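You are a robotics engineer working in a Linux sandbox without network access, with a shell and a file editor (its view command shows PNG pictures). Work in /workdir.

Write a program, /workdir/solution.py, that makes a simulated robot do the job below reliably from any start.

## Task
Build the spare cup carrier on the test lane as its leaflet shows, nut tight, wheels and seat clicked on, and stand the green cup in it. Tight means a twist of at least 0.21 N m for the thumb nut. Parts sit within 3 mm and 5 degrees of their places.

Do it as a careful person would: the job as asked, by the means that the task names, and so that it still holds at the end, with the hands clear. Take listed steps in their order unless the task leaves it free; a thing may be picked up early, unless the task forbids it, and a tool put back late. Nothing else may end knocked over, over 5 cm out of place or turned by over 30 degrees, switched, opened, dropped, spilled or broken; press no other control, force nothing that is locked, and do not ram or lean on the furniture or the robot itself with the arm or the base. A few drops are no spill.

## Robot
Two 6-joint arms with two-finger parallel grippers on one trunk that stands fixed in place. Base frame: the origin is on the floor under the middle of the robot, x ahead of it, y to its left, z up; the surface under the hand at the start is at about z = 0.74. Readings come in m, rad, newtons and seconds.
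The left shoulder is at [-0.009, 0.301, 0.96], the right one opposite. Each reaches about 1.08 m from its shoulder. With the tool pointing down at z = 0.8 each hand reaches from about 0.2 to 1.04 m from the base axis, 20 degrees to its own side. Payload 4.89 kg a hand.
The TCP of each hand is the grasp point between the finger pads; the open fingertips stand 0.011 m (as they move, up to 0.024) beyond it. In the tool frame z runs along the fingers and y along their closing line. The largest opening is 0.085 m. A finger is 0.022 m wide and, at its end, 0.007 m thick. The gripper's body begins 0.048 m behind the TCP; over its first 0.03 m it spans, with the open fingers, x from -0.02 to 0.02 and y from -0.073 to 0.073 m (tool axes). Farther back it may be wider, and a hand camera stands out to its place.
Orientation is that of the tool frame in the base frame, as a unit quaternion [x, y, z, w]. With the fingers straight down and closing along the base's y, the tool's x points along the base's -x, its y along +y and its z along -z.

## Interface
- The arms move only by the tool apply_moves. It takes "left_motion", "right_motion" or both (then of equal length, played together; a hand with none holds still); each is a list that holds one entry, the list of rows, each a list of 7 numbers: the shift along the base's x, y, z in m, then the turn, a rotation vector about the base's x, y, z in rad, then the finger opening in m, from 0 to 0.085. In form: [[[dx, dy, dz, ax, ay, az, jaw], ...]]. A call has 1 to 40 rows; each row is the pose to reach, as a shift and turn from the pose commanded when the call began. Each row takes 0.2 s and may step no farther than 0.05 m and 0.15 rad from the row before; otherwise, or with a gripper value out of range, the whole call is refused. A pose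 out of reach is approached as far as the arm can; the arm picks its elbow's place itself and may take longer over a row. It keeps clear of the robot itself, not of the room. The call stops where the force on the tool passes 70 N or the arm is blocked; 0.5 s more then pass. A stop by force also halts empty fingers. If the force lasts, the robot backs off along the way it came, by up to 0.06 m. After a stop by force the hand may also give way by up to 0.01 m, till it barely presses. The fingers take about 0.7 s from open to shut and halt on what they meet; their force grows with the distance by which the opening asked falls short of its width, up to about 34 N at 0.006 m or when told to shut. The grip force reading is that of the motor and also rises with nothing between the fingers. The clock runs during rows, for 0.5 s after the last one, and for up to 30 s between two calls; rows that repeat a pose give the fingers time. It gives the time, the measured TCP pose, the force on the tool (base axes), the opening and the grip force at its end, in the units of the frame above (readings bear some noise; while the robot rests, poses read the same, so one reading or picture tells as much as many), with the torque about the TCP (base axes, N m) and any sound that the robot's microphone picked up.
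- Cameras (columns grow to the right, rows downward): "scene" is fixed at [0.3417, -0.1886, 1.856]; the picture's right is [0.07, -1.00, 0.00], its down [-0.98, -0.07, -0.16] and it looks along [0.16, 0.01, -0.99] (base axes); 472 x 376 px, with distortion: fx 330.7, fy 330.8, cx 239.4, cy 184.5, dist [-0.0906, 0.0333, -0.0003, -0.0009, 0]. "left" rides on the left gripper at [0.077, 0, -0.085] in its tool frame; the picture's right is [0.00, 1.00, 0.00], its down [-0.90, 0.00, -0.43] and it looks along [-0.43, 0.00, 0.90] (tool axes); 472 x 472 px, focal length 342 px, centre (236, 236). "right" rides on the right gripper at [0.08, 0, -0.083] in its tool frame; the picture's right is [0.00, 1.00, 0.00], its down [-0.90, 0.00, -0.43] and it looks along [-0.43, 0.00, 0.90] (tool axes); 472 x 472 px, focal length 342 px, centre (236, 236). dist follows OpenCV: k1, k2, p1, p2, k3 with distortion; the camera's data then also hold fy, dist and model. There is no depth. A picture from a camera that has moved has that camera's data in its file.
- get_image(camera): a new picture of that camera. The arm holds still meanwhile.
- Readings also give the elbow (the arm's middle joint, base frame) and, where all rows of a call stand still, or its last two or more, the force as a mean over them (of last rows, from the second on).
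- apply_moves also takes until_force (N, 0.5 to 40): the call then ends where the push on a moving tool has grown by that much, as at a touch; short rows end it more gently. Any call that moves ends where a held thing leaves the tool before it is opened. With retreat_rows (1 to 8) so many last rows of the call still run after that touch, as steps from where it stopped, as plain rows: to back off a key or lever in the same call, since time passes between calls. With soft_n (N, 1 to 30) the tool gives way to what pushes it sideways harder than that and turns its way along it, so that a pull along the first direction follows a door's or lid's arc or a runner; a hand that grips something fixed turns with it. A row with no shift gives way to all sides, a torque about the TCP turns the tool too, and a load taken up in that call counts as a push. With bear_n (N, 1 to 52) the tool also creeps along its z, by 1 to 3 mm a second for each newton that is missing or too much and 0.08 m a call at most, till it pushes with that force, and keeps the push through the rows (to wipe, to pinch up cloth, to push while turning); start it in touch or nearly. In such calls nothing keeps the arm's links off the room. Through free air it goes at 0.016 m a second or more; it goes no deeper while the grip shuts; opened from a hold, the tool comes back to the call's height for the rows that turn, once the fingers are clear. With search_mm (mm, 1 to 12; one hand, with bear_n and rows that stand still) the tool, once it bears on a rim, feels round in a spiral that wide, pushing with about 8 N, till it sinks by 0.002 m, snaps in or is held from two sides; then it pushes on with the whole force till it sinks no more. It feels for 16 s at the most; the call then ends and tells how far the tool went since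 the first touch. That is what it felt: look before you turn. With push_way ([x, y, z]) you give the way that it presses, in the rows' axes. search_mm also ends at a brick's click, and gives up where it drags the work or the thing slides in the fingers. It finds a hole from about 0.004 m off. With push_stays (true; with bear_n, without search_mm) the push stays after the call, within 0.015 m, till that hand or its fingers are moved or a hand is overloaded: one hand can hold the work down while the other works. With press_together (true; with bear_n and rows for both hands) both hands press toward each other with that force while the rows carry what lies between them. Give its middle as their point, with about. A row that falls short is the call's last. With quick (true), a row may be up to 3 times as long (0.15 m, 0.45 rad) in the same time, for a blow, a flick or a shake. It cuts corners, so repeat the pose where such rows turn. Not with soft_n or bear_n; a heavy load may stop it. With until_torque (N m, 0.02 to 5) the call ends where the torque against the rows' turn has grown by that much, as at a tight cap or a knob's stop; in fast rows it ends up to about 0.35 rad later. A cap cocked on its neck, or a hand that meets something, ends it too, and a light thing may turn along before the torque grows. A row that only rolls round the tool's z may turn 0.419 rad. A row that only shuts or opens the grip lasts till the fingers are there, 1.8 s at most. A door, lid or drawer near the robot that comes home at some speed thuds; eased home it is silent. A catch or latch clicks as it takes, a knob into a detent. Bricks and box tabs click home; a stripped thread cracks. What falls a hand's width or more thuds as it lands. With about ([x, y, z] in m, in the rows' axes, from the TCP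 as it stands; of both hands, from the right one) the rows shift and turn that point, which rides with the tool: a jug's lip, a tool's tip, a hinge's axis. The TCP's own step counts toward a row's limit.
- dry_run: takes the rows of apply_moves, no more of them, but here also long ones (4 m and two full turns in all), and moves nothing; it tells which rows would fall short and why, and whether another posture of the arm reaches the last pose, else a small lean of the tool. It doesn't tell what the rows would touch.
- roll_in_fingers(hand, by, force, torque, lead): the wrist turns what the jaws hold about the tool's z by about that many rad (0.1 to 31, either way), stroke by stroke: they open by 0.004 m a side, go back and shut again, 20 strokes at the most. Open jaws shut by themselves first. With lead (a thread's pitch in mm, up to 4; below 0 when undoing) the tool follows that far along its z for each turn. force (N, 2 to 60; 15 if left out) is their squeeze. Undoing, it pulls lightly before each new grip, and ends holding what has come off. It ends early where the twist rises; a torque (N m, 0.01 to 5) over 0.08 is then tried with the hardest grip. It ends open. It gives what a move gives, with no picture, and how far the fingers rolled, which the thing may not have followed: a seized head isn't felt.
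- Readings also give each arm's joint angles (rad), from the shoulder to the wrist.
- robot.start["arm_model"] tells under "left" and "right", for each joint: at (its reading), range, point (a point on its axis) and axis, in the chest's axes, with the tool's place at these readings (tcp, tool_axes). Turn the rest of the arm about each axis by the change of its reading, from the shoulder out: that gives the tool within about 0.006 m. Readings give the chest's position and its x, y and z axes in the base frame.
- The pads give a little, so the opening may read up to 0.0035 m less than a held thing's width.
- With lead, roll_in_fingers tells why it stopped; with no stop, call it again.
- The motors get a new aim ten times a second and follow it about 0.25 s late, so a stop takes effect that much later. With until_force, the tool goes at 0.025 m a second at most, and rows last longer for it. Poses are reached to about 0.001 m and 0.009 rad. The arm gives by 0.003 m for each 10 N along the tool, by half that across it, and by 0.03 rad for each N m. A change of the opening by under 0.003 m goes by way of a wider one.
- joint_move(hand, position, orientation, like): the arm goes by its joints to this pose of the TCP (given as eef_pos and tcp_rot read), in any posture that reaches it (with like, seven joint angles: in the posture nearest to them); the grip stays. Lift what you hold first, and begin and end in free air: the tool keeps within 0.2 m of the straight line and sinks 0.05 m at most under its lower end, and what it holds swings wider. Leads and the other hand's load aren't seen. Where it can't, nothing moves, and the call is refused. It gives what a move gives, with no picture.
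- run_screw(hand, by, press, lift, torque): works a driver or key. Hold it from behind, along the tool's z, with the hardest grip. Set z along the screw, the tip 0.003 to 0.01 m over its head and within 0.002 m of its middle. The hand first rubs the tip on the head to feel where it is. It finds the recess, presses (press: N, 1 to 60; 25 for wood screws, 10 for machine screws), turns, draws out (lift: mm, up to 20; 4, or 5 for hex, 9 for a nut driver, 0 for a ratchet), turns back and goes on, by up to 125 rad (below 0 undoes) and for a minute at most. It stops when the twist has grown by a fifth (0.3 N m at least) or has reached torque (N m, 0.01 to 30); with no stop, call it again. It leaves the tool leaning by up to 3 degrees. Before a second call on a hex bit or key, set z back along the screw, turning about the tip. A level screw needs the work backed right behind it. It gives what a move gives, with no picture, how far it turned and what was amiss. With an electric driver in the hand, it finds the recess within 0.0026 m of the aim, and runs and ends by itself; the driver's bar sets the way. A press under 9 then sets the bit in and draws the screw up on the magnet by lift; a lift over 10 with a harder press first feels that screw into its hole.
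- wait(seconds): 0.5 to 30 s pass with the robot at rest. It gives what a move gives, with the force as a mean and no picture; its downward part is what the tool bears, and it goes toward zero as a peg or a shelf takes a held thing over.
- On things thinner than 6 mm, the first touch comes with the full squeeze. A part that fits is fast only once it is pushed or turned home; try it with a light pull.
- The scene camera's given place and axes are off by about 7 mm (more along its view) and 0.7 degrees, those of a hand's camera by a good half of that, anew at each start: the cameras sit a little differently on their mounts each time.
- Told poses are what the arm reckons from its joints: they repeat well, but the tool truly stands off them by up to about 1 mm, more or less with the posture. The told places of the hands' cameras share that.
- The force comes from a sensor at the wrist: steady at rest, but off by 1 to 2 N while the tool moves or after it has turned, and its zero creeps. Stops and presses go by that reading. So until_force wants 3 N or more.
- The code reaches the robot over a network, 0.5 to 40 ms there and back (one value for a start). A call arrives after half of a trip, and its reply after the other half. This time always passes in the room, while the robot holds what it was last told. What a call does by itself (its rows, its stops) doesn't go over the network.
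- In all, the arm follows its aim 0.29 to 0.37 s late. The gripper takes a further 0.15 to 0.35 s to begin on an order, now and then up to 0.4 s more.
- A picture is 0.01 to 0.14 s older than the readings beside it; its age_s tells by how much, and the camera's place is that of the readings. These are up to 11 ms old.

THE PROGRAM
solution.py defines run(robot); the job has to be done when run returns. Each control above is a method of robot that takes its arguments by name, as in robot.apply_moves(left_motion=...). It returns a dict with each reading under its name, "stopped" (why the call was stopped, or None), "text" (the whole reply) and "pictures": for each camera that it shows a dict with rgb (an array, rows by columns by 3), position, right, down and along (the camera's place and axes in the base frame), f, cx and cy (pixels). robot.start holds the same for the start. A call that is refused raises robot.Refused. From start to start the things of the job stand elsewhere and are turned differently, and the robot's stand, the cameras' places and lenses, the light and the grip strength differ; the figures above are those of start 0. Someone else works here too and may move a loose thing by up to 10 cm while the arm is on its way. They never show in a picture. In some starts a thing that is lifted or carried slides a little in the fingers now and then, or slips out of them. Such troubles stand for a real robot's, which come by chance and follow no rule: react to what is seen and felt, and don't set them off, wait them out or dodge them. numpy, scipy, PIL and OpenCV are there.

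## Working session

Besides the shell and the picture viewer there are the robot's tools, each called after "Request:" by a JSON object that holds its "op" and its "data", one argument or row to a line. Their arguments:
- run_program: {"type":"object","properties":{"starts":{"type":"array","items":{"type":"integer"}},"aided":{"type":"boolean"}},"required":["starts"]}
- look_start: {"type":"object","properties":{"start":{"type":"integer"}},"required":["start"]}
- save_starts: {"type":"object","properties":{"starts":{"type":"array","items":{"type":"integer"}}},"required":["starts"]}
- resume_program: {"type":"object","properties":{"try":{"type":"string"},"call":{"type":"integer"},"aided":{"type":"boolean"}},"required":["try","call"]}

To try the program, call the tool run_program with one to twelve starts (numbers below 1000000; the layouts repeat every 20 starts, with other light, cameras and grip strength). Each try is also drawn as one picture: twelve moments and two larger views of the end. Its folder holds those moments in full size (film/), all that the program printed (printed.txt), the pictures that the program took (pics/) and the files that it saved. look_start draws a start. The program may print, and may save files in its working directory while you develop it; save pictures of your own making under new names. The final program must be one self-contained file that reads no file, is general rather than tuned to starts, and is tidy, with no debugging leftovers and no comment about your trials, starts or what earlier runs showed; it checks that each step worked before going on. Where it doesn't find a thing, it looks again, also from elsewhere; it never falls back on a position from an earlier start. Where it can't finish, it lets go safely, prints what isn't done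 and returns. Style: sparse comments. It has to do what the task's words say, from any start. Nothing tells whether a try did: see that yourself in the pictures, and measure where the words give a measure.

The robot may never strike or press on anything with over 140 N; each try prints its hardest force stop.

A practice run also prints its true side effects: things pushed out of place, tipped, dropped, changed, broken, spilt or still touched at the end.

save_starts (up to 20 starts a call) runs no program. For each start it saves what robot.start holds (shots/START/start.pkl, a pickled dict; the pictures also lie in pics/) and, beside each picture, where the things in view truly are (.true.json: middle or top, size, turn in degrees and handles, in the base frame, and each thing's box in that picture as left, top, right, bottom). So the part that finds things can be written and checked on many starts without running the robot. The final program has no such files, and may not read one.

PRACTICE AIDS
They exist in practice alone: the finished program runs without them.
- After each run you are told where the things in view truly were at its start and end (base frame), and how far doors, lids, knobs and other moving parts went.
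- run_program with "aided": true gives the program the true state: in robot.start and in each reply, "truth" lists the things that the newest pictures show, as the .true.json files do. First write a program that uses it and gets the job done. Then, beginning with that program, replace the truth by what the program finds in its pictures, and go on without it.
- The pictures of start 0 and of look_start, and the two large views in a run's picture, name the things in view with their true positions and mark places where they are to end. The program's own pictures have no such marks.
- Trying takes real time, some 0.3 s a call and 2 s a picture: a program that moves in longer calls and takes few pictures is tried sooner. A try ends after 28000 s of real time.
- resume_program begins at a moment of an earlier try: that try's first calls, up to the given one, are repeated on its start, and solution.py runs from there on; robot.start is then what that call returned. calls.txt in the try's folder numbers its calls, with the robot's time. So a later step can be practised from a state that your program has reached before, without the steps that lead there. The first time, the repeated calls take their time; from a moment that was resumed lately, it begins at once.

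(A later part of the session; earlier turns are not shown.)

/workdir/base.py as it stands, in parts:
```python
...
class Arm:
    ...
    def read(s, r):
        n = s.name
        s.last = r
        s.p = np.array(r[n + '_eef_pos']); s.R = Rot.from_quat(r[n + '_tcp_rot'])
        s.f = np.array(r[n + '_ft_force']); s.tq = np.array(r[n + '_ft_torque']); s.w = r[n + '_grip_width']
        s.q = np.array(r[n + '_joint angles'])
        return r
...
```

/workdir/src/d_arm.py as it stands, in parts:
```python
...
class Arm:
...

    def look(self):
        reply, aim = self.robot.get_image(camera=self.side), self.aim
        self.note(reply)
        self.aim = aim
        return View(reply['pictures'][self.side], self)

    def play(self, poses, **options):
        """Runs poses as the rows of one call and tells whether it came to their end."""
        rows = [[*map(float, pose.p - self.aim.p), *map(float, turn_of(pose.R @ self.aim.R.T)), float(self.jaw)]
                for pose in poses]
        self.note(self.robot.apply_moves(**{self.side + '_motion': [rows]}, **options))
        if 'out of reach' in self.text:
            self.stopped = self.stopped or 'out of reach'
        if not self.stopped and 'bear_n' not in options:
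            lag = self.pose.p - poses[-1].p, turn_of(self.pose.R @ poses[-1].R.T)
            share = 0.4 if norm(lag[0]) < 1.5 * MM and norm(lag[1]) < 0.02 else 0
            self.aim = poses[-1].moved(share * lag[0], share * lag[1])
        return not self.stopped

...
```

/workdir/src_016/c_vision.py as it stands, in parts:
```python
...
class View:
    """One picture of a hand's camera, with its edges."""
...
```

```bash
cd /workdir; python3 - <<'E'
import re
p='src/d_arm.py'; s=open(p).read()
old=s[s.index("    def look(self):"):s.index("    def play(self")]
new="""    def look(self):
        return View(self.robot.get_image(camera=self.side)['pictures'][self.side], self)

"""
open(p,'w').write(s.replace(old,new))
E
./build.sh; cat src/a_geom.py src/b_parts.py src/c_vision.py
```

```text
1762 solution.py
"""Builds the spare cup carrier on the test lane and stands the green cup in it."""
import functools
import heapq
import itertools

import cv2
import numpy as np
from scipy import ndimage
from scipy.optimize import least_squares
from scipy.spatial.transform import Rotation

MM = 0.001
TABLE = 0.74
UP = np.array([0.0, 0.0, 1.0])


def turn(vector):
    return cv2.Rodrigues(np.asarray(vector, float))[0]


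def turn_of(matrix):
    return Rotation.from_matrix(matrix).as_rotvec()


def spin(yaw):
    return turn(yaw * UP)


def wrap(angle, period=2 * np.pi):
    return (angle + period / 2) % period - period / 2


def norm(vector):
    return np.linalg.norm(vector, axis=-1)


class Pose:
    def __init__(self, p, R=None):
        self.p = np.array(p, float)
        self.R = np.eye(3) if R is None else R

    def __mul__(self, other):
        return Pose(self(other.p), self.R @ other.R)

    def __call__(self, points):
        return np.asarray(points) @ self.R.T + self.p

    def inv(self):
        return Pose(-self.p @ self.R, self.R.T)

    def moved(self, shift, rotvec=(0, 0, 0)):
        return Pose(self.p + shift, turn(rotvec) @ self.R)

    def spun(self, yaw):
        return Pose(self.p, self.R @ spin(yaw))

    def at_height(self, z):
        return Pose([*self.p[:2], z], self.R)

    @property
    def yaw(self):
        return np.arctan2(self.R[1, 0], self.R[0, 0])

    @property
    def tilt(self):
        return np.arccos(np.clip(self.R[2, 2], -1, 1))


def circle(centre, radius, z):
    count = int(np.clip(radius / MM * 2.9, 18, 110))
    a = (np.arange(count) + 0.5) * 2 * np.pi / count
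    c, s, o = np.cos(a), np.sin(a), np.zeros(count)
    return np.c_[centre[0] + radius * c, centre[1] + radius * s, z + o], np.c_[-s, c, o]


def segment(a, b):
    a, b = np.array(a, float), np.array(b, float)
    count = int(np.clip(norm(b - a) / MM * 0.37, 2, 45))
    k = (np.arange(count)[:, None] + 0.5) / count
    return a + k * (b - a), np.tile((b - a) / norm(b - a), (count, 1))


class Tube:
    """An upright cylinder with a bore, in mm; foot and throat are its radii at the bottom if it tapers."""

    def __init__(self, r, z0, z1, at=(0, 0), bore=0, foot=None, throat=None, holes=()):
        self.r, self.z0, self.z1, self.bore = r * MM, z0 * MM, z1 * MM, bore * MM
        self.foot, self.throat = (foot or r) * MM, (throat or bore) * MM
        self.at = np.array(at) * MM
        self.holes = np.reshape(holes, (-1, 3)) * MM

    def gap(self, P):
        """Roughly the distance of points from the solid, below zero inside it."""
        z = P[..., 2]
        down = np.clip((self.z1 - z) / (self.z1 - self.z0), 0, 1)
        d = np.hypot(P[..., 0] - self.at[0], P[..., 1] - self.at[1])
        side = d - self.r - (self.foot - self.r) * down
        if self.bore:
            side = np.maximum(side, self.bore + (self.throat - self.bore) * down - d)
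        return pierced(self, P, side)

    def outlines(self):
        rims = [circle(self.at, self.r, self.z1), circle(self.at, self.foot, self.z0)]
        if self.bore:
            rims += [circle(self.at, self.bore, self.z1), circle(self.at, self.throat, self.z0)]
        return rims + [circle(h[:2], h[2], self.z1) for h in self.holes]

    def flanks(self, eye):
        away = eye[:2] - self.at
        slope = (self.r - self.foot) / (self.z1 - self.z0)
        level = self.foot + slope * (eye[2] - self.z0)
        if norm(away) < 1.3 * level or self.z1 - self.z0 < 7 * MM:
            return []
        lines = []
        for side in (-1, 1):
            a = np.arctan2(away[1], away[0]) + side * np.arccos(level / norm(away))
            out = np.array([np.cos(a), np.sin(a)])
            lines.append(segment([*(self.at + self.foot * out), self.z0], [*(self.at + self.r * out), self.z1]))
        return lines


class Slab:
    """An upright box given by its half sides, in mm."""

    def __init__(self, hx, hy, z0, z1, at=(0, 0), corner=0, holes=()):
        self.half, self.z0, self.z1 = np.array([hx, hy]) * MM, z0 * MM, z1 * MM
        self.at, self.corner = np.array(at) * MM, corner * MM
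        self.holes = np.reshape(holes, (-1, 3)) * MM

    def gap(self, P):
        x = np.abs(P[..., 0] - self.at[0]) - self.half[0] + self.corner
        y = np.abs(P[..., 1] - self.at[1]) - self.half[1] + self.corner
        side = np.hypot(np.maximum(x, 0), np.maximum(y, 0)) + np.minimum(np.maximum(x, y), 0)
        return pierced(self, P, side - self.corner)

    def outlines(self):
        (x, y), (hx, hy), c = self.at, self.half, self.corner
        lines = [circle(h[:2], h[2], self.z1) for h in self.holes]
        for z in (self.z1, self.z0) if self.z1 - self.z0 > 2 * MM else (self.z1,):
            for s in (-1, 1):
                lines.append(segment([x - hx + c, y + s * hy, z], [x + hx - c, y + s * hy, z]))
                lines.append(segment([x + s * hx, y - hy + c, z], [x + s * hx, y + hy - c, z]))
        return lines

    def flanks(self, eye):
        return []


def pierced(solid, P, side):
    for x, y, r in solid.holes:
        side = np.maximum(side, r - np.hypot(P[..., 0] - x, P[..., 1] - y))
    return np.maximum(side, np.maximum(solid.z0 - P[..., 2], P[..., 2] - solid.z1))


class Shape:
    def __init__(self, *solids, ray_steps=28):
        self.solids, self.ray_steps = solids, ray_steps
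        self.rims = [line for s in solids for line in s.outlines()]
        self.points = np.vstack([P for P, _ in self.rims])
        self.low, self.high = self.points[:, 2].min(), self.points[:, 2].max()
        self.tops = [(P, along) for s in solids for P, along in s.outlines()
                     if P[0, 2] == s.z1 and (self.gap(P + 1.5 * MM * UP) > 0.5 * MM).mean() > 0.5]
        self.reach = norm(self.points[:, :2]).max()
        self.round = all(isinstance(s, Tube) and not s.at.any() and not len(s.holes) for s in solids)

    def gap(self, P):
        return np.min([s.gap(P) for s in self.solids], axis=0)

    def hides(self, P, eye):
        """Which points this shape hides from the eye, all in its own frame."""
        ray = eye - P
        ray /= norm(ray)[:, None]
        middle = (self.high + self.low) / 2 * UP
        ball = np.hypot(self.reach, (self.high - self.low) / 2)
        along = np.sum((middle - P) * ray, axis=1)
        chord = np.sqrt(np.maximum(ball ** 2 - norm(middle - P) ** 2 + along ** 2, 0))
        first, last = np.maximum(along - chord, 0), along + chord
        rise = np.where(np.abs(ray[:, 2]) < 1e-6, 1e-6, ray[:, 2])
        ends = np.sort(np.c_[self.low - P[:, 2], self.high - P[:, 2]] / rise[:, None], axis=1)
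        first, last = np.maximum(first, ends[:, 0]), np.minimum(last, ends[:, 1])
        hidden = last > first
        if hidden.any():
            t = first[hidden, None] + (last - first)[hidden, None] * np.linspace(0.02, 0.98, self.ray_steps)
            hidden[hidden] = (self.gap(P[hidden, None] + t[..., None] * ray[hidden, None]) < -0.2 * MM).any(axis=1)
        return hidden

    def edges(self, eye):
        lines = self.rims + [line for s in self.solids for line in s.flanks(eye)]
        return np.vstack([p for p, _ in lines]), np.vstack([t for _, t in lines])


SIDES = (-1, 1)
CORNERS = [(60 * a, 50 * b) for a in SIDES for b in SIDES]
SHAPES = {
    'lane': Shape(Slab(112.5, 67, 0, 13.6),
                  *[Slab(112.5, 5, 14, 23.7, (0, 40 * s)) for s in SIDES],
                  *[Slab(112.5, 2, 14, 35, (0, 65 * s)) for s in SIDES],
                  Slab(112.3, 16, 13, 14.4),
                  *[Tube(2.8, 14.4, 20, (14 * s, 0)) for s in SIDES],
                  *[Slab(9.2, 11.3, 0, 3.5, (121.7 * s, 0)) for s in SIDES]),
    'clamp': Shape(Slab(45, 13, 0, 9.8, corner=4, holes=[(14 * s, 0, 3.7) for s in SIDES]),
                   *[Tube(5, 9.8, 41.8, (33 * s, 0)) for s in SIDES]),
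    'sled': Shape(Slab(69.5, 59.5, 0, 6.4, corner=9, holes=[(33 * s, 0, 5.7) for s in SIDES]),
                  Tube(44.1, 6.4, 8, bore=42.6), Tube(8, 6.6, 27.3), Tube(3.4, 27.3, 41),
                  *[Tube(2.9, 6.6, 19, at) for at in CORNERS]),
    'wheel': Shape(Tube(10.8, 0.7, 13.8, bore=3.7)),
    'seal': Shape(Tube(56.9, 0.3, 4.9, bore=45)),
    'drum': Shape(Tube(60.8, 0.8, 37.8, bore=56.8),
                  Tube(56.8, 0, 4.3, bore=8.5, holes=[(33 * s, 0, 5.8) for s in SIDES]),
                  Tube(12.7, 4.5, 17.8, bore=8.5),
                  *[Tube(10.4, 4.3, 9.8, (0, 38 * s), bore=8) for s in SIDES]),
    'nut': Shape(Tube(13.5, 0.4, 14, bore=4.6)),
    'weight': Shape(Tube(12.2, 0.2, 21.8, bore=6.1)),
    'slug': Shape(Tube(6.9, 0.6, 25.9)),
    'seat': Shape(Tube(56, 0, 6), Tube(60.8, 6, 7.7), Tube(46, 10.7, 28, bore=35.5, foot=47.5, throat=33.9)),
    'cup': Shape(Tube(44.7, 103.4, 105.4, bore=42.1), Tube(42.7, 0, 103.4, bore=41.8, foot=29.6, throat=28.7),
                 ray_steps=110),
    'rest': Shape(Tube(60, 0, 9)),
    'leaflet': Shape(Slab(155, 210, -1, 0, (155, 0))),
}


def fingertip(jaw):
    """How far the fingertips stand beyond the TCP."""
    return np.sqrt((57.15 * MM) ** 2 - (jaw / 2 - 5.5 * MM) ** 2) - 32.85 * MM


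def finger_sections(jaw, side):
    """Cross-sections of one finger and its links from the tip back, as corners in the tool frame."""
    tip, face = fingertip(jaw) / MM, jaw / 2 / MM
    inward = face - 6
    cuts = [(tip, 11, face, face + 7.5), (tip - 12, 11, face, face + 11), (tip - 37, 11, face, face + 14),
            (tip - 39, 14, face, face + 15), (tip - 45, 14, face, face + 28),
            (tip - 53, 14, face - 0.15 * inward, face + 33), (tip - 60, 19.5, face - 0.3 * inward, min(face + 40, 73)),
            (-78, 20, 6, 73)]
    return np.array([[(x, side * a, z), (x, side * b, z), (-x, side * b, z), (-x, side * a, z)]
                     for z, x, a, b in cuts]) * MM


def camera_pose(picture):
    axes = np.array([picture['right'], picture['down'], picture['along']]).T
    return Pose(picture['position'], Rotation.from_matrix(axes).as_matrix())


class View:
    """One picture of a hand's camera, with its edges."""

    def __init__(self, picture, arm):
        self.reported, self.arm, self.jaw = camera_pose(picture), arm, arm.width
        self.f, self.centre = picture['f'], np.array([picture['cx'], picture['cy']]) - 0.5
        self.rgb = np.asarray(picture['rgb'], np.float32)[..., :3]
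        self.log = cv2.GaussianBlur(np.log(self.rgb + 12), (0, 0), 0.6)
        smooth = cv2.GaussianBlur(self.log, (0, 0), 0.6)
        slope = cv2.Sobel(smooth, -1, 1, 0, scale=1 / 8) + 1j * cv2.Sobel(smooth, -1, 0, 1, scale=1 / 8)
        doubled = np.mean(slope ** 2, axis=2)
        size = np.sqrt(np.abs(doubled))
        grain = cv2.medianBlur(np.clip(size * 2000, 0, 255).astype(np.uint8), 31) / np.float32(2000)
        self.grain = np.hypot(np.minimum(grain, 0.03), 0.004)
        crest = np.maximum(size - 0.8 * cv2.GaussianBlur(size, (0, 0), 2.5), 0) ** 2
        self.lines = doubled / (size ** 2 + 1e-12) * crest / (crest + (1.5 * self.grain) ** 2)
        self.light = cv2.GaussianBlur(self.rgb.mean(axis=2), (0, 0), 4)
        self.free = self.beside_fingers()

    @property
    def told(self):
        return Pose(self.reported.p + self.arm.offset, self.reported.R)

    @property
    def pose(self):
        return self.told * self.arm.mount_error

    @property
    def tool(self):
        return self.told * self.arm.mount.inv()

    def pixels(self, P):
        q = self.pose.inv()(P)
        return q[..., :2] / np.maximum(q[..., 2:], 0.01) * self.f + self.centre

    def beside_fingers(self):
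        free = np.zeros(self.light.shape, np.uint8)
        free[2:-25, 2:-2] = 1
        for side in SIDES:
            cuts = self.pixels(self.tool(finger_sections(self.jaw, side))).round().astype(np.int32)
            for pair in zip(cuts, cuts[1:]):
                cv2.fillConvexPoly(free, cv2.convexHull(np.vstack(pair)), 0)
        return cv2.erode(free, np.ones((7, 7) if self.arm.calibrated else (25, 9), np.uint8))

    def at(self, image, uv):
        col = np.clip(np.rint(uv[..., 0]).astype(int), 0, image.shape[1] - 1)
        row = np.clip(np.rint(uv[..., 1]).astype(int), 0, image.shape[0] - 1)
        return image[row, col]

    def sees(self, P, others=()):
        seen = self.at(self.free, self.pixels(P)) > 0
        for shape, pose in others:
            if seen.any():
                seen[seen] = ~shape.hides(pose.inv()(P[seen]), pose.inv()(self.pose.p))
        return seen

    def edges(self, shape, pose, others=()):
        """The visible edge points of a shape, with their pixels and their normals in the picture."""
        P, along = shape.edges(pose.inv()(self.pose.p))
        P, along = pose(P), along @ pose.R.T
        seen = self.sees(P, [(shape, pose), *others])
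        P, uv = P[seen], self.pixels(P[seen])
        way = self.pixels(P + 1e-4 * along[seen]) - uv
        return P, uv, way[:, ::-1] * [-1, 1] / norm(way)[:, None]

    def seek(self, uv, normal, span):
        """How far along each normal the picture's edge lies, and how clear it is."""
        steps = np.arange(-span - 1, span + 1.01, 0.5)
        along = normal[:, ::-1] * [-1, 1]
        profile = 0
        for aside in (-1.5, 0, 1.5):
            grid = uv[:, None] + steps[:, None] * normal[:, None] + aside * along[:, None]
            profile = profile + cv2.remap(self.log, grid.astype(np.float32), None, cv2.INTER_CUBIC) / 3
        slope, steps = norm(profile[:, 2:] - profile[:, :-2]), steps[2:-2]
        before, here, after = slope[:, :-2], slope[:, 1:-1], slope[:, 2:]
        merit = ((here >= after) & (here > before)) * np.minimum(here, 0.5) * np.exp(-1.4 * (steps / span) ** 2)
        best = np.arange(len(uv)), merit.argmax(axis=1)
        a, b, c = before[best], here[best], after[best]
        shift = steps[best[1]] + np.clip(0.25 * (a - c) / np.minimum(a - 2 * b + c, -1e-6), -0.5, 0.5)
        return shift, (merit[best] > 0) * b ** 2 / (b ** 2 + 0.08 ** 2 + (5 * self.at(self.grain, uv)) ** 2)

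    def plan_lines(self):
        """Edge directions as they would run on a level plane, and how much each pixel counts."""
        rows, cols = np.indices(self.light.shape, np.float32)
        angle = np.angle(self.lines) / 2
        c, s = np.cos(angle), np.sin(angle)
        lean = -(c * (cols - self.centre[0]) + s * (rows - self.centre[1])) / self.f
        normal = np.dstack([c, s, lean]) @ self.pose.R[:2].T
        lines = np.abs(self.lines) * np.exp(2j * np.arctan2(normal[..., 1], normal[..., 0]))
        weight = self.free * np.clip(self.light / 50, 0.1, 1)
        return np.dstack([lines.real * weight, lines.imag * weight, weight]).astype(np.float32)


def support(shape, pose, views, others=(), shifts=np.zeros((1, 3))):
    """For each shift of the shape, how well the pictures show its edges (1 at best)."""
    total, count = np.zeros(len(shifts)), np.full(len(shifts), 3.0)
    for view in views:
        P, _, normal = view.edges(shape, pose, others)
        uv = view.pixels(P + shifts[:, None])
        weight = view.at(view.free, uv) * np.clip(view.at(view.light, uv) / 50, 0.1, 1)
        chamfer = (0.35 * MM * view.f / norm(P - view.pose.p))[:, None] * normal
        agreement = [(view.at(view.lines, uv + k * chamfer) * (normal @ [1, -1j]) ** 2).real for k in (-1, 0, 1)]
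        total += np.sum(weight * np.max(agreement, axis=0), axis=1)
        count += weight.sum(axis=1)
    return total / count


def fit(shape, pose, views, loose, others=(), spans=(3, 2.5, 2, 1.5, 1.5), axes=np.eye(3), prior=None):
    """Moves a shape onto the pictures' edges; loose tells how far it may shift and turn about the axes."""
    frame = np.kron(np.eye(2), axes)
    stiffness = frame @ np.diag(1 / np.square(loose)) @ frame.T
    prior = prior or pose
    for span in spans:
        H, g = stiffness.copy(), stiffness @ np.r_[prior.p - pose.p, turn_of(prior.R @ pose.R.T)]
        for view in views:
            P, uv, normal = view.edges(shape, pose, others)
            if len(P) < 4:
                continue
            shift, weight = view.seek(uv, normal, span)
            weight *= 0.4 / (1 + (shift / (0.4 * span)) ** 2)
            q = view.pose.inv()(P)
            pull = np.c_[normal, -np.sum(normal * q[:, :2], axis=1) / q[:, 2]] * view.f / q[:, 2:] @ view.pose.R.T
            J = np.c_[pull, np.cross(P - pose.p, pull)]
            H += J.T @ (J * weight[:, None])
            g += J.T @ (weight * shift)
        step = np.linalg.solve(H, g)
        pose = pose.moved(step[:3], step[3:])
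    return pose, H


class Plan:
    """The edges of several pictures laid over each other on level planes."""

    def __init__(self, views, low, high, cell):
        self.views = [(view, view.plan_lines()) for view in views]
        self.low, self.cell = np.array(low, float), cell
        self.size = np.ceil((np.array(high) - low) / cell).astype(int)
        self.levels = {}

    def level(self, z):
        if z not in self.levels:
            total = np.zeros((*self.size, 3), np.float32)
            for view, lines in self.views:
                camera = np.array([[view.f, 0, view.centre[0]], [0, view.f, view.centre[1]], [0, 0, 1]])
                plane = np.c_[[0, self.cell, 0], [self.cell, 0, 0], np.r_[self.low, z] - view.pose.p]
                warp = camera @ view.pose.R.T @ plane
                blurred = cv2.GaussianBlur(lines, (0, 0), 0.4 * self.cell * view.f / abs(plane[2, 2]))
                ahead = np.add.outer(warp[2, 1] * np.arange(self.size[0]), warp[2, 0] * np.arange(self.size[1]))
                total += (ahead + warp[2, 2] > 0)[..., None] * cv2.warpPerspective(
                    blurred, warp, tuple(self.size[::-1]), flags=cv2.INTER_LINEAR | cv2.WARP_INVERSE_MAP)
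            self.levels[z] = total / np.maximum(total[..., 2:], 0.5)
        return self.levels[z]

    def match(self, rims, base, yaw):
        """How well level rims, turned by yaw, fit the edges at each place."""
        reach = int(max(norm(P[:, :2]).max() for P, _ in rims) / self.cell) + 2
        stamps = {}
        for P, along in rims:
            stamp = stamps.setdefault(round(base + P[0, 2], 3), np.zeros((2 * reach + 1,) * 2 + (3,), np.float32))
            cells = np.rint(P @ spin(yaw).T / self.cell).astype(int) + reach
            doubled = -((along[:, 0] + 1j * along[:, 1]) * np.exp(1j * yaw)) ** 2
            np.add.at(stamp, (cells[:, 0], cells[:, 1]), np.c_[doubled.real, doubled.imag, np.ones(len(P))])
        real, imag, seen = (sum(cv2.filter2D(self.level(z)[..., k], -1, stamp[..., k], borderType=cv2.BORDER_CONSTANT)
                                for z, stamp in stamps.items()) for k in range(3))
        return (real + imag) / np.maximum(seen, 0.6 * sum(len(P) for P, _ in rims))

    def search(self, rims, base, yaws, count, apart):
        """The best few places for level rims."""
        best, turned = np.full(self.size, -1.0), np.zeros(self.size)
        for yaw in yaws:
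            score = self.match(rims, base, yaw)
            turned[score > best] = yaw
            best = np.maximum(best, score)
        peaks = np.argwhere((best == ndimage.maximum_filter(best, int(apart / self.cell) | 1)) & (best > 0.1))
        peaks = sorted(map(tuple, peaks), key=lambda cell: -best[cell])[:count]
        return [(best[cell], Pose([*(self.low + self.cell * np.array(cell)), base], spin(turned[cell])))
                for cell in peaks]
```

```bash
cd /workdir; cat src/e_room.py src/f_bench.py src/g_scout.py
```

```text
TOPPLED = 0.7


class Thing:
    def __init__(self, kind, pose):
        self.kind, self.shape, self.pose = kind, SHAPES[kind], pose
        self.fixed = self.askew = False

    @property
    def toppled(self):
        return self.pose.tilt > TOPPLED

    @property
    def body(self):
        return self.shape, self.pose

    @property
    def points(self):
        return self.pose(self.shape.points)

    def gaps(self, other):
        return other.shape.gap(other.pose.inv()(self.points))

    def overlaps(self, other):
        a, b = (cv2.convexHull(np.float32(thing.points[:, :2] / MM)) for thing in (self, other))
        return cv2.intersectConvexConvex(a, b)[0] > 0.3 * min(cv2.contourArea(a), cv2.contourArea(b))


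class Relief:
    """Height maps of all that stands in the room, widened by several margins."""
    LOW, SIZE = np.array([-0.1, -0.95]), (1500, 1800)

    def __init__(self, things, walls, leaflet, headroom):
        height = np.full(self.SIZE, TABLE, np.float32)
        for thing in things:
            self.draw(height, thing, hollow=thing.pose.tilt < 0.1)
        for point, outward in walls:
            along = np.cross(UP, outward)
            self.fill(height, [point + a * along + b * outward for a in (-3, 3) for b in (-8 * MM, 3)], 3.0)
        if leaflet is not None:
            half = leaflet.shape.solids[0].half
            for up in np.arange(0, 2 * half[0], 5 * MM):
                strip = leaflet.pose([(up + a, s * (half[1] + 6 * MM), 0) for a in (-5 * MM, 0.1) for s in SIDES])
                self.fill(height, strip, leaflet.pose([up + 10 * MM, 0, 0])[2])
        self.close = cv2.dilate(height, cv2.getStructuringElement(cv2.MORPH_CROSS, (3, 3)))
        height = np.maximum(height, np.float32(TABLE + headroom))  # for parts whose places are not known
        self.easy = cv2.dilate(height, cv2.getStructuringElement(cv2.MORPH_ELLIPSE, (9, 9)))
        for thing in things:
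            self.draw(height, thing, hollow=False)
        self.wide = cv2.dilate(height, np.ones((19, 19), np.uint8))
        walled = height > 2
        self.aloft = np.maximum(cv2.dilate(np.where(walled, 0, height), np.ones((35, 35), np.uint8)), self.easy)
        for thing in things:
            if not thing.fixed:  # someone may have moved it since it was seen
                self.fill(self.aloft, circle(thing.pose.p, thing.shape.reach + 0.11, 0)[0], thing.points[:, 2].max())

    def cells(self, P):
        return (np.asarray(P)[..., :2] - self.LOW) / MM

    def fill(self, height, outline, z, hole=None):
        cells = self.cells(outline)
        low = np.clip(np.floor(cells.min(axis=0)).astype(int), 0, self.SIZE)
        high = np.clip(np.ceil(cells.max(axis=0)).astype(int) + 1, 0, self.SIZE)
        if (high <= low).any():
            return
        mask = np.zeros(high - low, np.uint8)
        for points, value in ((outline, 1), (hole, 0)):
            if points is not None:
                corners = np.rint((self.cells(points) - low)[:, ::-1] * 8).astype(np.int32)
                cv2.fillConvexPoly(mask, cv2.convexHull(corners), value, shift=3)
        patch = height[low[0]:high[0], low[1]:high[1]]
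        patch[mask > 0] = np.maximum(patch[mask > 0], z)

    def draw(self, height, thing, hollow):
        for solid in thing.shape.solids:
            outline = thing.pose(np.vstack([P for P, _ in solid.outlines()]))
            bore = getattr(solid, 'bore', 0) * hollow
            hole = thing.pose(circle(solid.at, bore - 0.5 * MM, solid.z1)[0]) if bore > 0.02 else None
            self.fill(height, outline, outline[:, 2].max(), hole)

    def above(self, height, P):
        cells = np.clip(np.rint(self.cells(P)).astype(int), 0, np.subtract(self.SIZE, 1))
        return np.min(P[..., 2] - height[cells[..., 0], cells[..., 1]])

    def admits(self, arm, pose, jaw):
        """What it costs to have the hand at this pose, or None where it cannot be."""
        joints = arm.joints(pose)
        if joints is None or self.above(self.wide, joints[0][:, None] + 0.052 * BALL) < 5 * MM:
            return None
        fingers, rest = map(pose, hand_points(round(jaw / MM)))
        if self.above(self.close, fingers) < 0.3 * MM or self.above(self.wide, rest) < 3 * MM:
            return None
        cramped = self.above(self.easy, fingers) < 0.3 * MM
        return 0.6 * cramped + 20 * max(joints[2] - 0.79, 0) + max(abs(joints[1]) - 2.5, 0)

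    def lets_pass(self, arm, poses, hand=None):
        """Whether the arm is free at these poses and, if the hand's outline is given, that is above everything."""
        rest, last = hand_points(round(OPEN / MM))[1], None
        for pose in poses:
            joints = arm.joints(pose)
            if joints is None or (last is not None and abs(joints[1] - last) > 1):
                return False
            last = joints[1]
            if self.above(self.easy, np.vstack([*(joints[0][:, None] + 0.05 * BALL), pose(rest)])) < 0:
                return False
            if hand is not None and (self.above(self.aloft, pose(hand)) < 12 * MM
                                     or self.above(self.aloft, pose(rest)) < 5 * MM):
                return False
        return True

    def way(self, arm, start, goal, hand):
        """Poses that lead up, over everything and down to the goal, or None."""
        lowest = min(start.p[2], goal.p[2])
        for level in np.arange(lowest, max(start.p[2], goal.p[2], 1.0) + 0.02, 0.015):
            a, b = (pose.at_height(max(level, pose.p[2])) for pose in (start, goal))
            if not (self.lets_pass(arm, [a], hand) and self.lets_pass(arm, [b], hand)):
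                continue
            up = straight(start, a, 0.025) if a.p[2] > start.p[2] else []
            down = straight(b, goal, 0.025) if b.p[2] > goal.p[2] else []
            if not (self.lets_pass(arm, [*up, a]) and self.lets_pass(arm, [b, *down])):
                break
            for timing, laps in itertools.product((0, -1, 1), (0, -1, 1)):
                over = sweep(a, b, laps, timing)
                if len(over) < 110 and self.lets_pass(arm, [a, *over], hand):
                    return up + over + down
        return None


LANE = SHAPES['lane']
ATTITUDES = [attitude(*np.radians(angles)) for angles in
             itertools.product(np.arange(0, 360, 20), (-20, -2, 18, 38), (-22, 0, 22))]


def angle_between(A, B):
    return np.arccos(np.clip((np.sum(A * B) - 1) / 2, -1, 1))


def match_lane(view, pose):
    """Where one picture puts the lane, starting from a place up to 0.03 m off, and how sure that is."""
    for reach, step in ((30 * MM, 1.5 * MM), (6 * MM, 1 * MM)):
        grid = np.arange(-reach, reach + 1e-6, step)
        shifts = np.array(list(itertools.product(grid, grid[np.abs(grid) < 0.02], (-6 * MM, 0, 6 * MM)))) @ pose.R.T
        pose = pose.moved(shifts[support(LANE, pose, [view], shifts=shifts).argmax()])
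        pose, H = fit(LANE, pose, [view], [.01, .01, .01, .02, .02, .05], spans=(4, 3, 2, 2))
        along = np.outer(np.arange(-0.03, 0.03, 0.5 * MM), pose.R[:, 0])
        pose = pose.moved(along[support(LANE, pose, [view], shifts=along).argmax()])
        pose, H = fit(LANE, pose, [view], [.01, .01, .01, .02, .02, .05], spans=(2.5, 2, 1.5, 1.5))
        if support(LANE, pose, [view])[0] > 0.5:
            break
    return pose, H, support(LANE, pose, [view])[0]


class Bench:
    """Knows where things stand and takes the hands about among them."""

    def __init__(self, robot):
        self.robot = robot
        self.left, self.right = self.arms = Arm(robot, 'left'), Arm(robot, 'right')
        self.views = [View(robot.start['pictures'][arm.side], arm) for arm in self.arms]
        self.things, self.walls = [], []
        for arm, other in (self.arms, self.arms[::-1]):
            hand = other.home([(0, 0, -0.06), (0, 0, -0.12), other.mount.p])
            arm.keep_off = np.vstack([other.joints(other.home)[0], hand])
        self.lane = self.leaflet = self.field = None
        self.active = self.right
        self.headroom = SHAPES['cup'].high
        self.drawn = None, None

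    @property
    def standing(self):
        return [thing for thing in self.things if all(arm.load is not thing for arm in self.arms)]

    @property
    def relief(self):
        state = [thing.pose for thing in self.standing], self.headroom, id(self.walls)
        if state != self.drawn[0]:
            self.drawn = state, Relief(self.standing, self.walls, self.leaflet, self.headroom)
        return self.drawn[1]

    def route(self, arm, goal, start=None, hand=None):
        relief, start, escape = self.relief, start or arm.aim, []
        hand = arm.outline if hand is None else hand
        while len(escape) < 4 and not relief.lets_pass(arm, [start]):
            start = start.moved([-0.005, 0.012 * arm.inward, 0.012])
            escape.append(start)
        poses = relief.way(arm, start, goal, hand)
        for yaw in (0, -1.5, 1.5):
            if poses is None:
                stop = Pose(arm.base + [0.42, 0.24 * arm.inward, 0.02], attitude(yaw))
                second = relief.way(arm, stop, goal, hand)
                first = second and relief.way(arm, start, stop, hand)
                poses = first + second if first else None
        return poses and escape + poses

    def park(self, arm):
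        poses = self.route(arm, arm.home)
        if poses is None:
            raise Trouble(f'the {arm.side} arm finds no way back')
        arm.move(poses)
        self.active = None

    def engage(self, arm):
        if self.active not in (None, arm):
            self.park(self.active)
        self.active = arm

    def travel(self, arm, goal):
        self.engage(arm)
        poses = self.route(arm, goal)
        if poses is None:
            raise Trouble(f'the {arm.side} arm finds no free way')
        arm.move(poses)

    def look_at(self, arm, target, distance, like=None, steer=0.25, unlike=(), slant=0.0):
        """Takes a picture of a point from about this far, with the tool turned about as asked."""
        self.engage(arm)
        like = arm.aim.R if like is None else like
        camera = arm.mount * arm.mount_error
        options = []
        for R, extra in itertools.product(ATTITUDES, (0, 0.04, 0.09)):
            ray = R @ camera.R @ [0, -0.12, 0.993]
            pose = Pose(target - (distance + extra) * ray - R @ camera.p, R)
            cost = 2.5 * (np.arccos(min(-ray[2], 1)) - slant) ** 2 + steer * angle_between(R, like) + 8 * extra
            cost += sum(2 * max(1.3 - angle_between(R, view.tool.R), 0) for view in unlike)
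            options.append((cost, pose))
        relief, tries = self.relief, 0
        for _, pose in sorted(options, key=lambda option: option[0]):
            if relief.admits(arm, pose, OPEN) is None or not relief.lets_pass(arm, [pose], hand_outline(OPEN)):
                continue
            arm.jaw = OPEN
            poses, tries = self.route(arm, pose), tries + 1
            if poses:
                arm.move(poses)
                return arm.look()
            if tries > 8:
                break
        raise Trouble(f'the {arm.side} hand finds no place to look from')

    def find_lane(self):
        for shift in [None, (0, -0.1, 0.02), (0.1, 0, 0.02), (-0.15, 0.15, 0)]:
            if shift:
                self.left.move(straight(self.left.aim, self.left.aim.moved(shift)))
                self.views.append(self.left.look())
            view = self.views[-1 if shift else 0]
            plan = Plan([view], view.pose.p[:2] - [0.2, 0.45], view.pose.p[:2] + [0.55, 0.45], 3 * MM)
            places = plan.search(LANE.tops, TABLE, np.radians(np.arange(2, 180, 4)), 2, 0.05)
            pose, _, score = max((match_lane(view, pose) for _, pose in places), key=lambda m: m[2], default=(0, 0, 0))
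            if score > 0.42:
                yaw = np.pi / 2 + wrap(pose.yaw - np.pi / 2, np.pi)
                self.lane = Thing('lane', Pose([*pose.p[:2], TABLE], spin(yaw)))
                self.lane.fixed = True
                self.things.append(self.lane)
                return
        raise Trouble('the test lane was not found')

    def find_lines(self, views, low, high, length, yaw):
        plan = Plan(views, self.lane.pose.p[:2] + low, self.lane.pose.p[:2] + high, 2 * MM)
        return plan.search([segment((-length / 2, 0, 0), (length / 2, 0, 0))], TABLE,
                           yaw + np.radians([-1, 0, 1]), 12, 0.03)

    def find_walls(self, views):
        """Takes the table's right edge and the top of the leaflet as limits for the arms."""
        along, back = self.lane.pose.R[:, 0], -self.lane.pose.R[:, 1]
        lines = self.find_lines(views, (-0.4, -0.9), (0.4, -0.3), 0.24, self.lane.pose.yaw + np.pi / 2)
        edges = [pose.p for score, pose in lines if score > max(0.3, 0.75 * lines[0][0])]
        self.walls = [(max(edges, key=lambda p: p @ along), -along)] if edges else self.walls[:1]
        if self.leaflet:
            self.walls.append((self.leaflet.pose([2 * self.leaflet.shape.solids[0].half[0], 0, 0]), back))

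    def find_leaflet(self):
        lines = self.find_lines(self.views, (0.1, -0.4), (0.4, 0.4), 0.4, self.lane.pose.yaw)
        if lines and lines[0][0] > 0.22:
            shape, foot = SHAPES['leaflet'], lines[0][1]
            pose = Pose(foot.p, spin(foot.yaw - np.pi / 2) @ turn([0, -np.pi / 3, 0]))
            shifts = np.outer(np.arange(-0.15, 0.15, MM), pose.R[:, 1])
            pose = pose.moved(shifts[support(shape, pose, self.views, shifts=shifts).argmax()])
            self.leaflet = Thing('leaflet', fit(shape, pose, self.views, [.005, .005, .0005, .001, .005, .02])[0])

    def calibrate(self, arm):
        """Finds how the camera really sits on the hand, from pictures of the lane from all sides."""
        middle = self.lane.pose.p + 0.02 * UP
        heading = np.arctan2(*(middle - arm.base)[1::-1])
        views = []
        for twist, lean in ((0, 0), (-1.4, 0.65), (-2.7, 0.3), (-1.4, 0), (0, 0.6), (1.4, 0), (2.7, 0.3), (1.4, 0.6)):
            views.append(self.look_at(arm, middle, 0.23, attitude(heading + twist, lean), steer=6, unlike=views[-1:]))
        self.views += views
        self.adjust(arm, views)

    def adjust(self, arm, views):
        matches = [(view, *match_lane(view, self.lane.pose)) for view in views]
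        matches = [match[:3] for match in matches if match[3] > 0.42]
        if len(matches) < 4:
            raise Trouble(f'the {arm.side} camera does not see the lane well')
        x, told = np.zeros(12), self.lane.pose

        def misfit(x):
            error, lane = Pose(x[:3], turn(x[3:6])), told.moved(x[6:9], x[9:])
            terms = [x / [.006, .006, .006, .012, .012, .012, .02, .02, .0007, .002, .002, .05]]
            for (view, pose, _), weight in zip(matches, weights):
                expected = view.pose * (view.told * error).inv() * lane
                terms.append(weight @ np.r_[expected.p - pose.p, turn_of(expected.R @ pose.R.T)])
            return np.concatenate(terms)

        for span in (2.5, 2, 2, 1.5, 1.5, 1.5):
            slack = np.diag([0.15 * MM] * 3 + [1e-3] * 3) ** 2
            weights = [np.linalg.cholesky(np.linalg.inv(np.linalg.inv(H) + slack)).T for _, _, H in matches]
            x = least_squares(misfit, x, x_scale=1e-3, loss='soft_l1', f_scale=2.5).x
            arm.mount_error, lane = Pose(x[:3], turn(x[3:6])), told.moved(x[6:9], x[9:])
            matches = [(view, *fit(LANE, lane, [view], [1] * 6, spans=[span])) for view, _, _ in matches]
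        # Both arms take the lane for their common reference.
        first = not any(other.calibrated for other in self.arms)
        self.lane.pose = Pose([*(lane if first else told).p[:2], TABLE], spin(lane.yaw))
        arm.rebase(self.lane.pose.p - lane.p)
        arm.calibrated = True
        for view in self.views:
            view.free = view.beside_fingers()

    def survey(self):
        self.find_lane()
        self.find_walls(self.views[1:2])
        for arm, spots in ((self.left, [(0.14, 0.05), (0.16, 0.3), (-0.14, 0.28), (-0.17, 0.03)]),
                           (self.right, [(-0.17, -0.12), (0.16, -0.12), (0.2, -0.35), (0.02, -0.33), (-0.17, -0.35)])):
            self.calibrate(arm)
            for spot in spots:
                self.views.append(self.look_at(arm, self.lane.pose.p + [*spot, 0], 0.37, steer=0.1))
        self.find_leaflet()
        self.find_walls(self.views)


LARGE = {'cup': 1, 'drum': 1, 'sled': 1, 'seat': 1, 'seal': 1, 'clamp': 1}
SMALL = {'nut': 1, 'weight': 2, 'wheel': 4, 'slug': 2}
TINTS = {'nut': (0.6, 0, -0.6), 'wheel': (-1.2, 0, 1.2), 'slug': (0.8, -0.8, 0)}
LYING_TILTS = {'nut': [90], 'weight': [90], 'wheel': [90], 'slug': [90], 'clamp': [90, 104], 'cup': [82]}
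LEVEL = [3 * MM, 3 * MM, 0.7 * MM, 0.002, 0.002, 0.05]
ASKEW = [3 * MM, 3 * MM, 3 * MM, 0.08, 0.08, 0.08]
REST_HEIGHT = 9.7 * MM


def tint_fits(thing, views, others):
    """Whether a coloured part has its colour, judged against what lies around it."""
    if thing.kind not in TINTS:
        return True
    solid, contrasts = thing.shape.solids[0], []
    skin = np.vstack([circle((0, 0), (solid.r + solid.bore) / 2, solid.z1)[0],
                      *[circle((0, 0), solid.r, k * solid.z1)[0] for k in (0.35, 0.7)]])
    ground = np.vstack([circle(thing.pose(solid.z1 / 2 * UP), solid.r + d, thing.points[:, 2].min())[0]
                        for d in (8 * MM, 13 * MM)])
    for view in views:
        samples = [P[view.sees(P, [thing.body, *others])] for P in (thing.pose(skin), ground)]
        if min(map(len, samples)) > 12:
            own, beside = (view.at(view.log, view.pixels(P)) @ TINTS[thing.kind] for P in samples)
            contrasts.append(np.percentile(own, 75) - np.median(beside))
    return bool(contrasts) and np.mean(contrasts) > 0.2


class Stance:
    """One way for a part to rest on a level surface, with the level edges that it shows from above."""

    def __init__(self, kind, tilt=0):
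        shape = SHAPES[kind]
        self.kind, self.pose = kind, Pose((0, 0, 0))
        self.rims, self.span = shape.tops, np.pi * (kind in ('sled', 'clamp'))
        if tilt:
            R = turn([np.radians(tilt), 0, 0])
            self.pose = Pose([0, shape.high / 2, -(shape.points @ R[2]).min()], R)
            eye = self.pose.inv()(10 * UP)
            P, along = shape.edges(eye)
            shown = ~shape.hides(P, eye) & (np.abs(along @ R[2]) < 0.8)
            P, along = self.pose(P[shown]), along[shown] @ R.T * [1, 1, 0]
            P[:, 2] = np.round(P[:, 2] / (5 * MM)) * 5 * MM
            along /= norm(along)[:, None]
            self.rims = [(P[P[:, 2] == z], along[P[:, 2] == z]) for z in np.unique(P[:, 2])]
            self.span = np.pi if kind in SMALL else 2 * np.pi
        elif not self.span:
            self.rims = [rim for rim in shape.tops if norm(rim[0][:, :2].mean(axis=0)) < MM]


class Scout(Bench):
    """Finds the parts."""

    def around(self, thing):
        return [other.body for other in self.standing if other is not thing and other.kind != 'rest'
                and norm(other.pose.p - thing.pose.p) < other.shape.reach + thing.shape.reach + 0.08]

    def has_room(self, thing):
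        """Whether a part could be where it seems to be, on the table or on top of other things."""
        others = [other for other in [*self.things, self.leaflet] if other and other.kind != 'rest']
        if any((thing.pose.p - point) @ outward > 0.01 for point, outward in self.walls):
            return False
        below = [other for other in others if thing.overlaps(other)]
        if not (below and thing.askew):
            return not below
        inside = [(gaps < -2.5 * MM).mean() for other in below for gaps in (thing.gaps(other), other.gaps(thing))]
        twin = any(other.kind in SMALL and norm(other.points.mean(axis=0) - thing.points.mean(axis=0)) < 0.012
                   for other in below)
        return max(inside) < 0.04 and not twin and min(thing.gaps(other).min() for other in below) < 4 * MM

    def guesses(self, stance, plan, base, stray):
        reach = max(norm(P[:, :2]).max() for P, _ in stance.rims)
        yaws = np.arange(0, stance.span + 1e-6, 1.6 * plan.cell / reach)
        for score, place in plan.search(stance.rims, base, yaws, 60, 0.015):
            thing = Thing(stance.kind, place * stance.pose)
            thing.askew = stray and (base > TABLE or thing.kind in LARGE)
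            if thing.askew:
                core = thing.points - 0.3 * (thing.points - thing.points.mean(axis=0)) * [1, 1, 0]
                rests = -(8 if thing.kind in SMALL else 20) * MM < self.relief.above(self.relief.close, core) < 8 * MM
            if score > 0.18 and (rests if thing.askew else self.has_room(thing)):
                yield thing

    def confirm(self, thing, views):
        """Fits a guessed part to the pictures and tells how well they show it."""
        shape, pose, others = thing.shape, thing.pose, self.around(thing)
        views = [view for view in views if view.sees(thing.points[::5]).mean() > 0.3]
        views = sorted(views, key=lambda view: -view.sees(thing.points[::5], others).mean()
                       / (0.3 + norm(view.pose.p - pose.p)))[:6]
        if thing.kind == 'drum':
            pose = max((pose.spun(yaw) for yaw in np.radians(np.arange(0, 180, 3))),
                       key=lambda turned: support(shape, turned, views[:3])[0])
        spans = (6, 5, 4, 4, 3, 2, 2, 1.5) if thing.askew else (4, 3, 2, 2, 1.5)
        thing.pose = fit(shape, pose, views, ASKEW if thing.askew else LEVEL, others, spans)[0]
        score = support(shape, thing.pose, views, others)[0] * tint_fits(thing, views, others)
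        if not thing.askew:
            thing.pose = thing.pose.at_height(pose.p[2])
        return score

    def missing(self):
        return {kind: lack for kind, count in {**LARGE, **SMALL}.items()
                if (lack := count - sum(thing.kind == kind for thing in self.things))}

    def collect(self, views, low, high, least=0.27, stray=False):
        """Adds the missing parts that the pictures show in an area; stray ones may lie anyhow, on anything."""
        for kinds, cell in ((LARGE, 2.2 * MM), (SMALL, 1.25 * MM)):
            lacking = {kind: lack for kind, lack in self.missing().items() if kind in kinds}
            plan, found = lacking and Plan(views, low, high, cell), []
            for kind, lack in lacking.items():
                ways = [(0, TABLE, False)] + [(0, TABLE + REST_HEIGHT, False)] * (kind == 'seal')
                if stray:
                    ways += [(tilt, TABLE + z * MM, True) for tilt in [0, *LYING_TILTS.get(kind, [])]
                             for z in (0, 10, 20, 30, 40, 55, 75) if tilt or z or kind in LARGE]
                for tilt, base, anyhow in ways:
                    guesses = self.guesses(Stance(kind, tilt), plan, base, anyhow)
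                    found += [(self.confirm(thing, views) - 0.04 * thing.askew, thing)
                              for thing in itertools.islice(guesses, lack + 3)]
            for score, thing in sorted(found, key=lambda entry: -entry[0]):
                if score > least and thing.kind in self.missing() and self.has_room(thing):
                    self.things.append(thing)
                    if thing.kind == 'seal' and not thing.askew and thing.pose.p[2] > TABLE + REST_HEIGHT / 2:
                        self.things = [other for other in self.things if other.kind != 'rest']
                        self.things.append(Thing('rest', Pose([*thing.pose.p[:2], TABLE])))

    def nearest_arm(self, point):
        return min(self.arms, key=lambda arm: norm((point - arm.base)[:2]) + 0.1 * (arm is not self.active))

    def look_closer(self, spot, looks, stray):
        views = []
        for distance, slant in looks:
            try:
                views.append(self.look_at(self.nearest_arm(spot), spot, distance, unlike=views, slant=slant))
            except Trouble:
                continue
            if len(views) > 1:
                self.collect(views, spot[:2] - 0.2, spot[:2] + 0.2, least=0.35, stray=stray)
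                if not self.missing():
                    break

    def search_table(self, near, stray=False):
        """Looks over the table, closer each time, till all parts are known."""
        for distance, slant in ((0.3, 0.0), (0.24, 0.4)):
            step = 0.75 * distance
            grid = itertools.product(np.arange(-0.3, 0.3, step), np.arange(-0.42, 0.55, step), [0])
            for spot in sorted(self.lane.pose.p + list(grid), key=lambda spot: norm(spot - near)):
                if self.missing():
                    self.look_closer(spot, [(distance, slant), (distance - 0.03, 0.3)], stray)
        if self.missing():
            raise Failure('not found: ' + ', '.join(self.missing()))

    def find_parts(self):
        middle = self.lane.pose.p
        self.collect(self.views, middle[:2] - [0.38, 0.54], middle[:2] + [0.38, 0.48])
        self.search_table(middle)
        self.views, self.headroom = [], 0
        self.field = cv2.convexHull(np.float32([thing.pose.p[:2] / MM for thing in self.things]))

    def find_again(self, thing):
        """Forgets where a part was and looks for it, first around that place."""
        spot = np.r_[thing.pose.p[:2], TABLE]
        self.things.remove(thing)
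        self.headroom = thing.shape.high
        self.look_closer(spot, [(0.3, 0.0), (0.26, 0.3), (0.2, 0.3)], stray=True)
        self.search_table(spot, stray=True)
        self.headroom = 0
```

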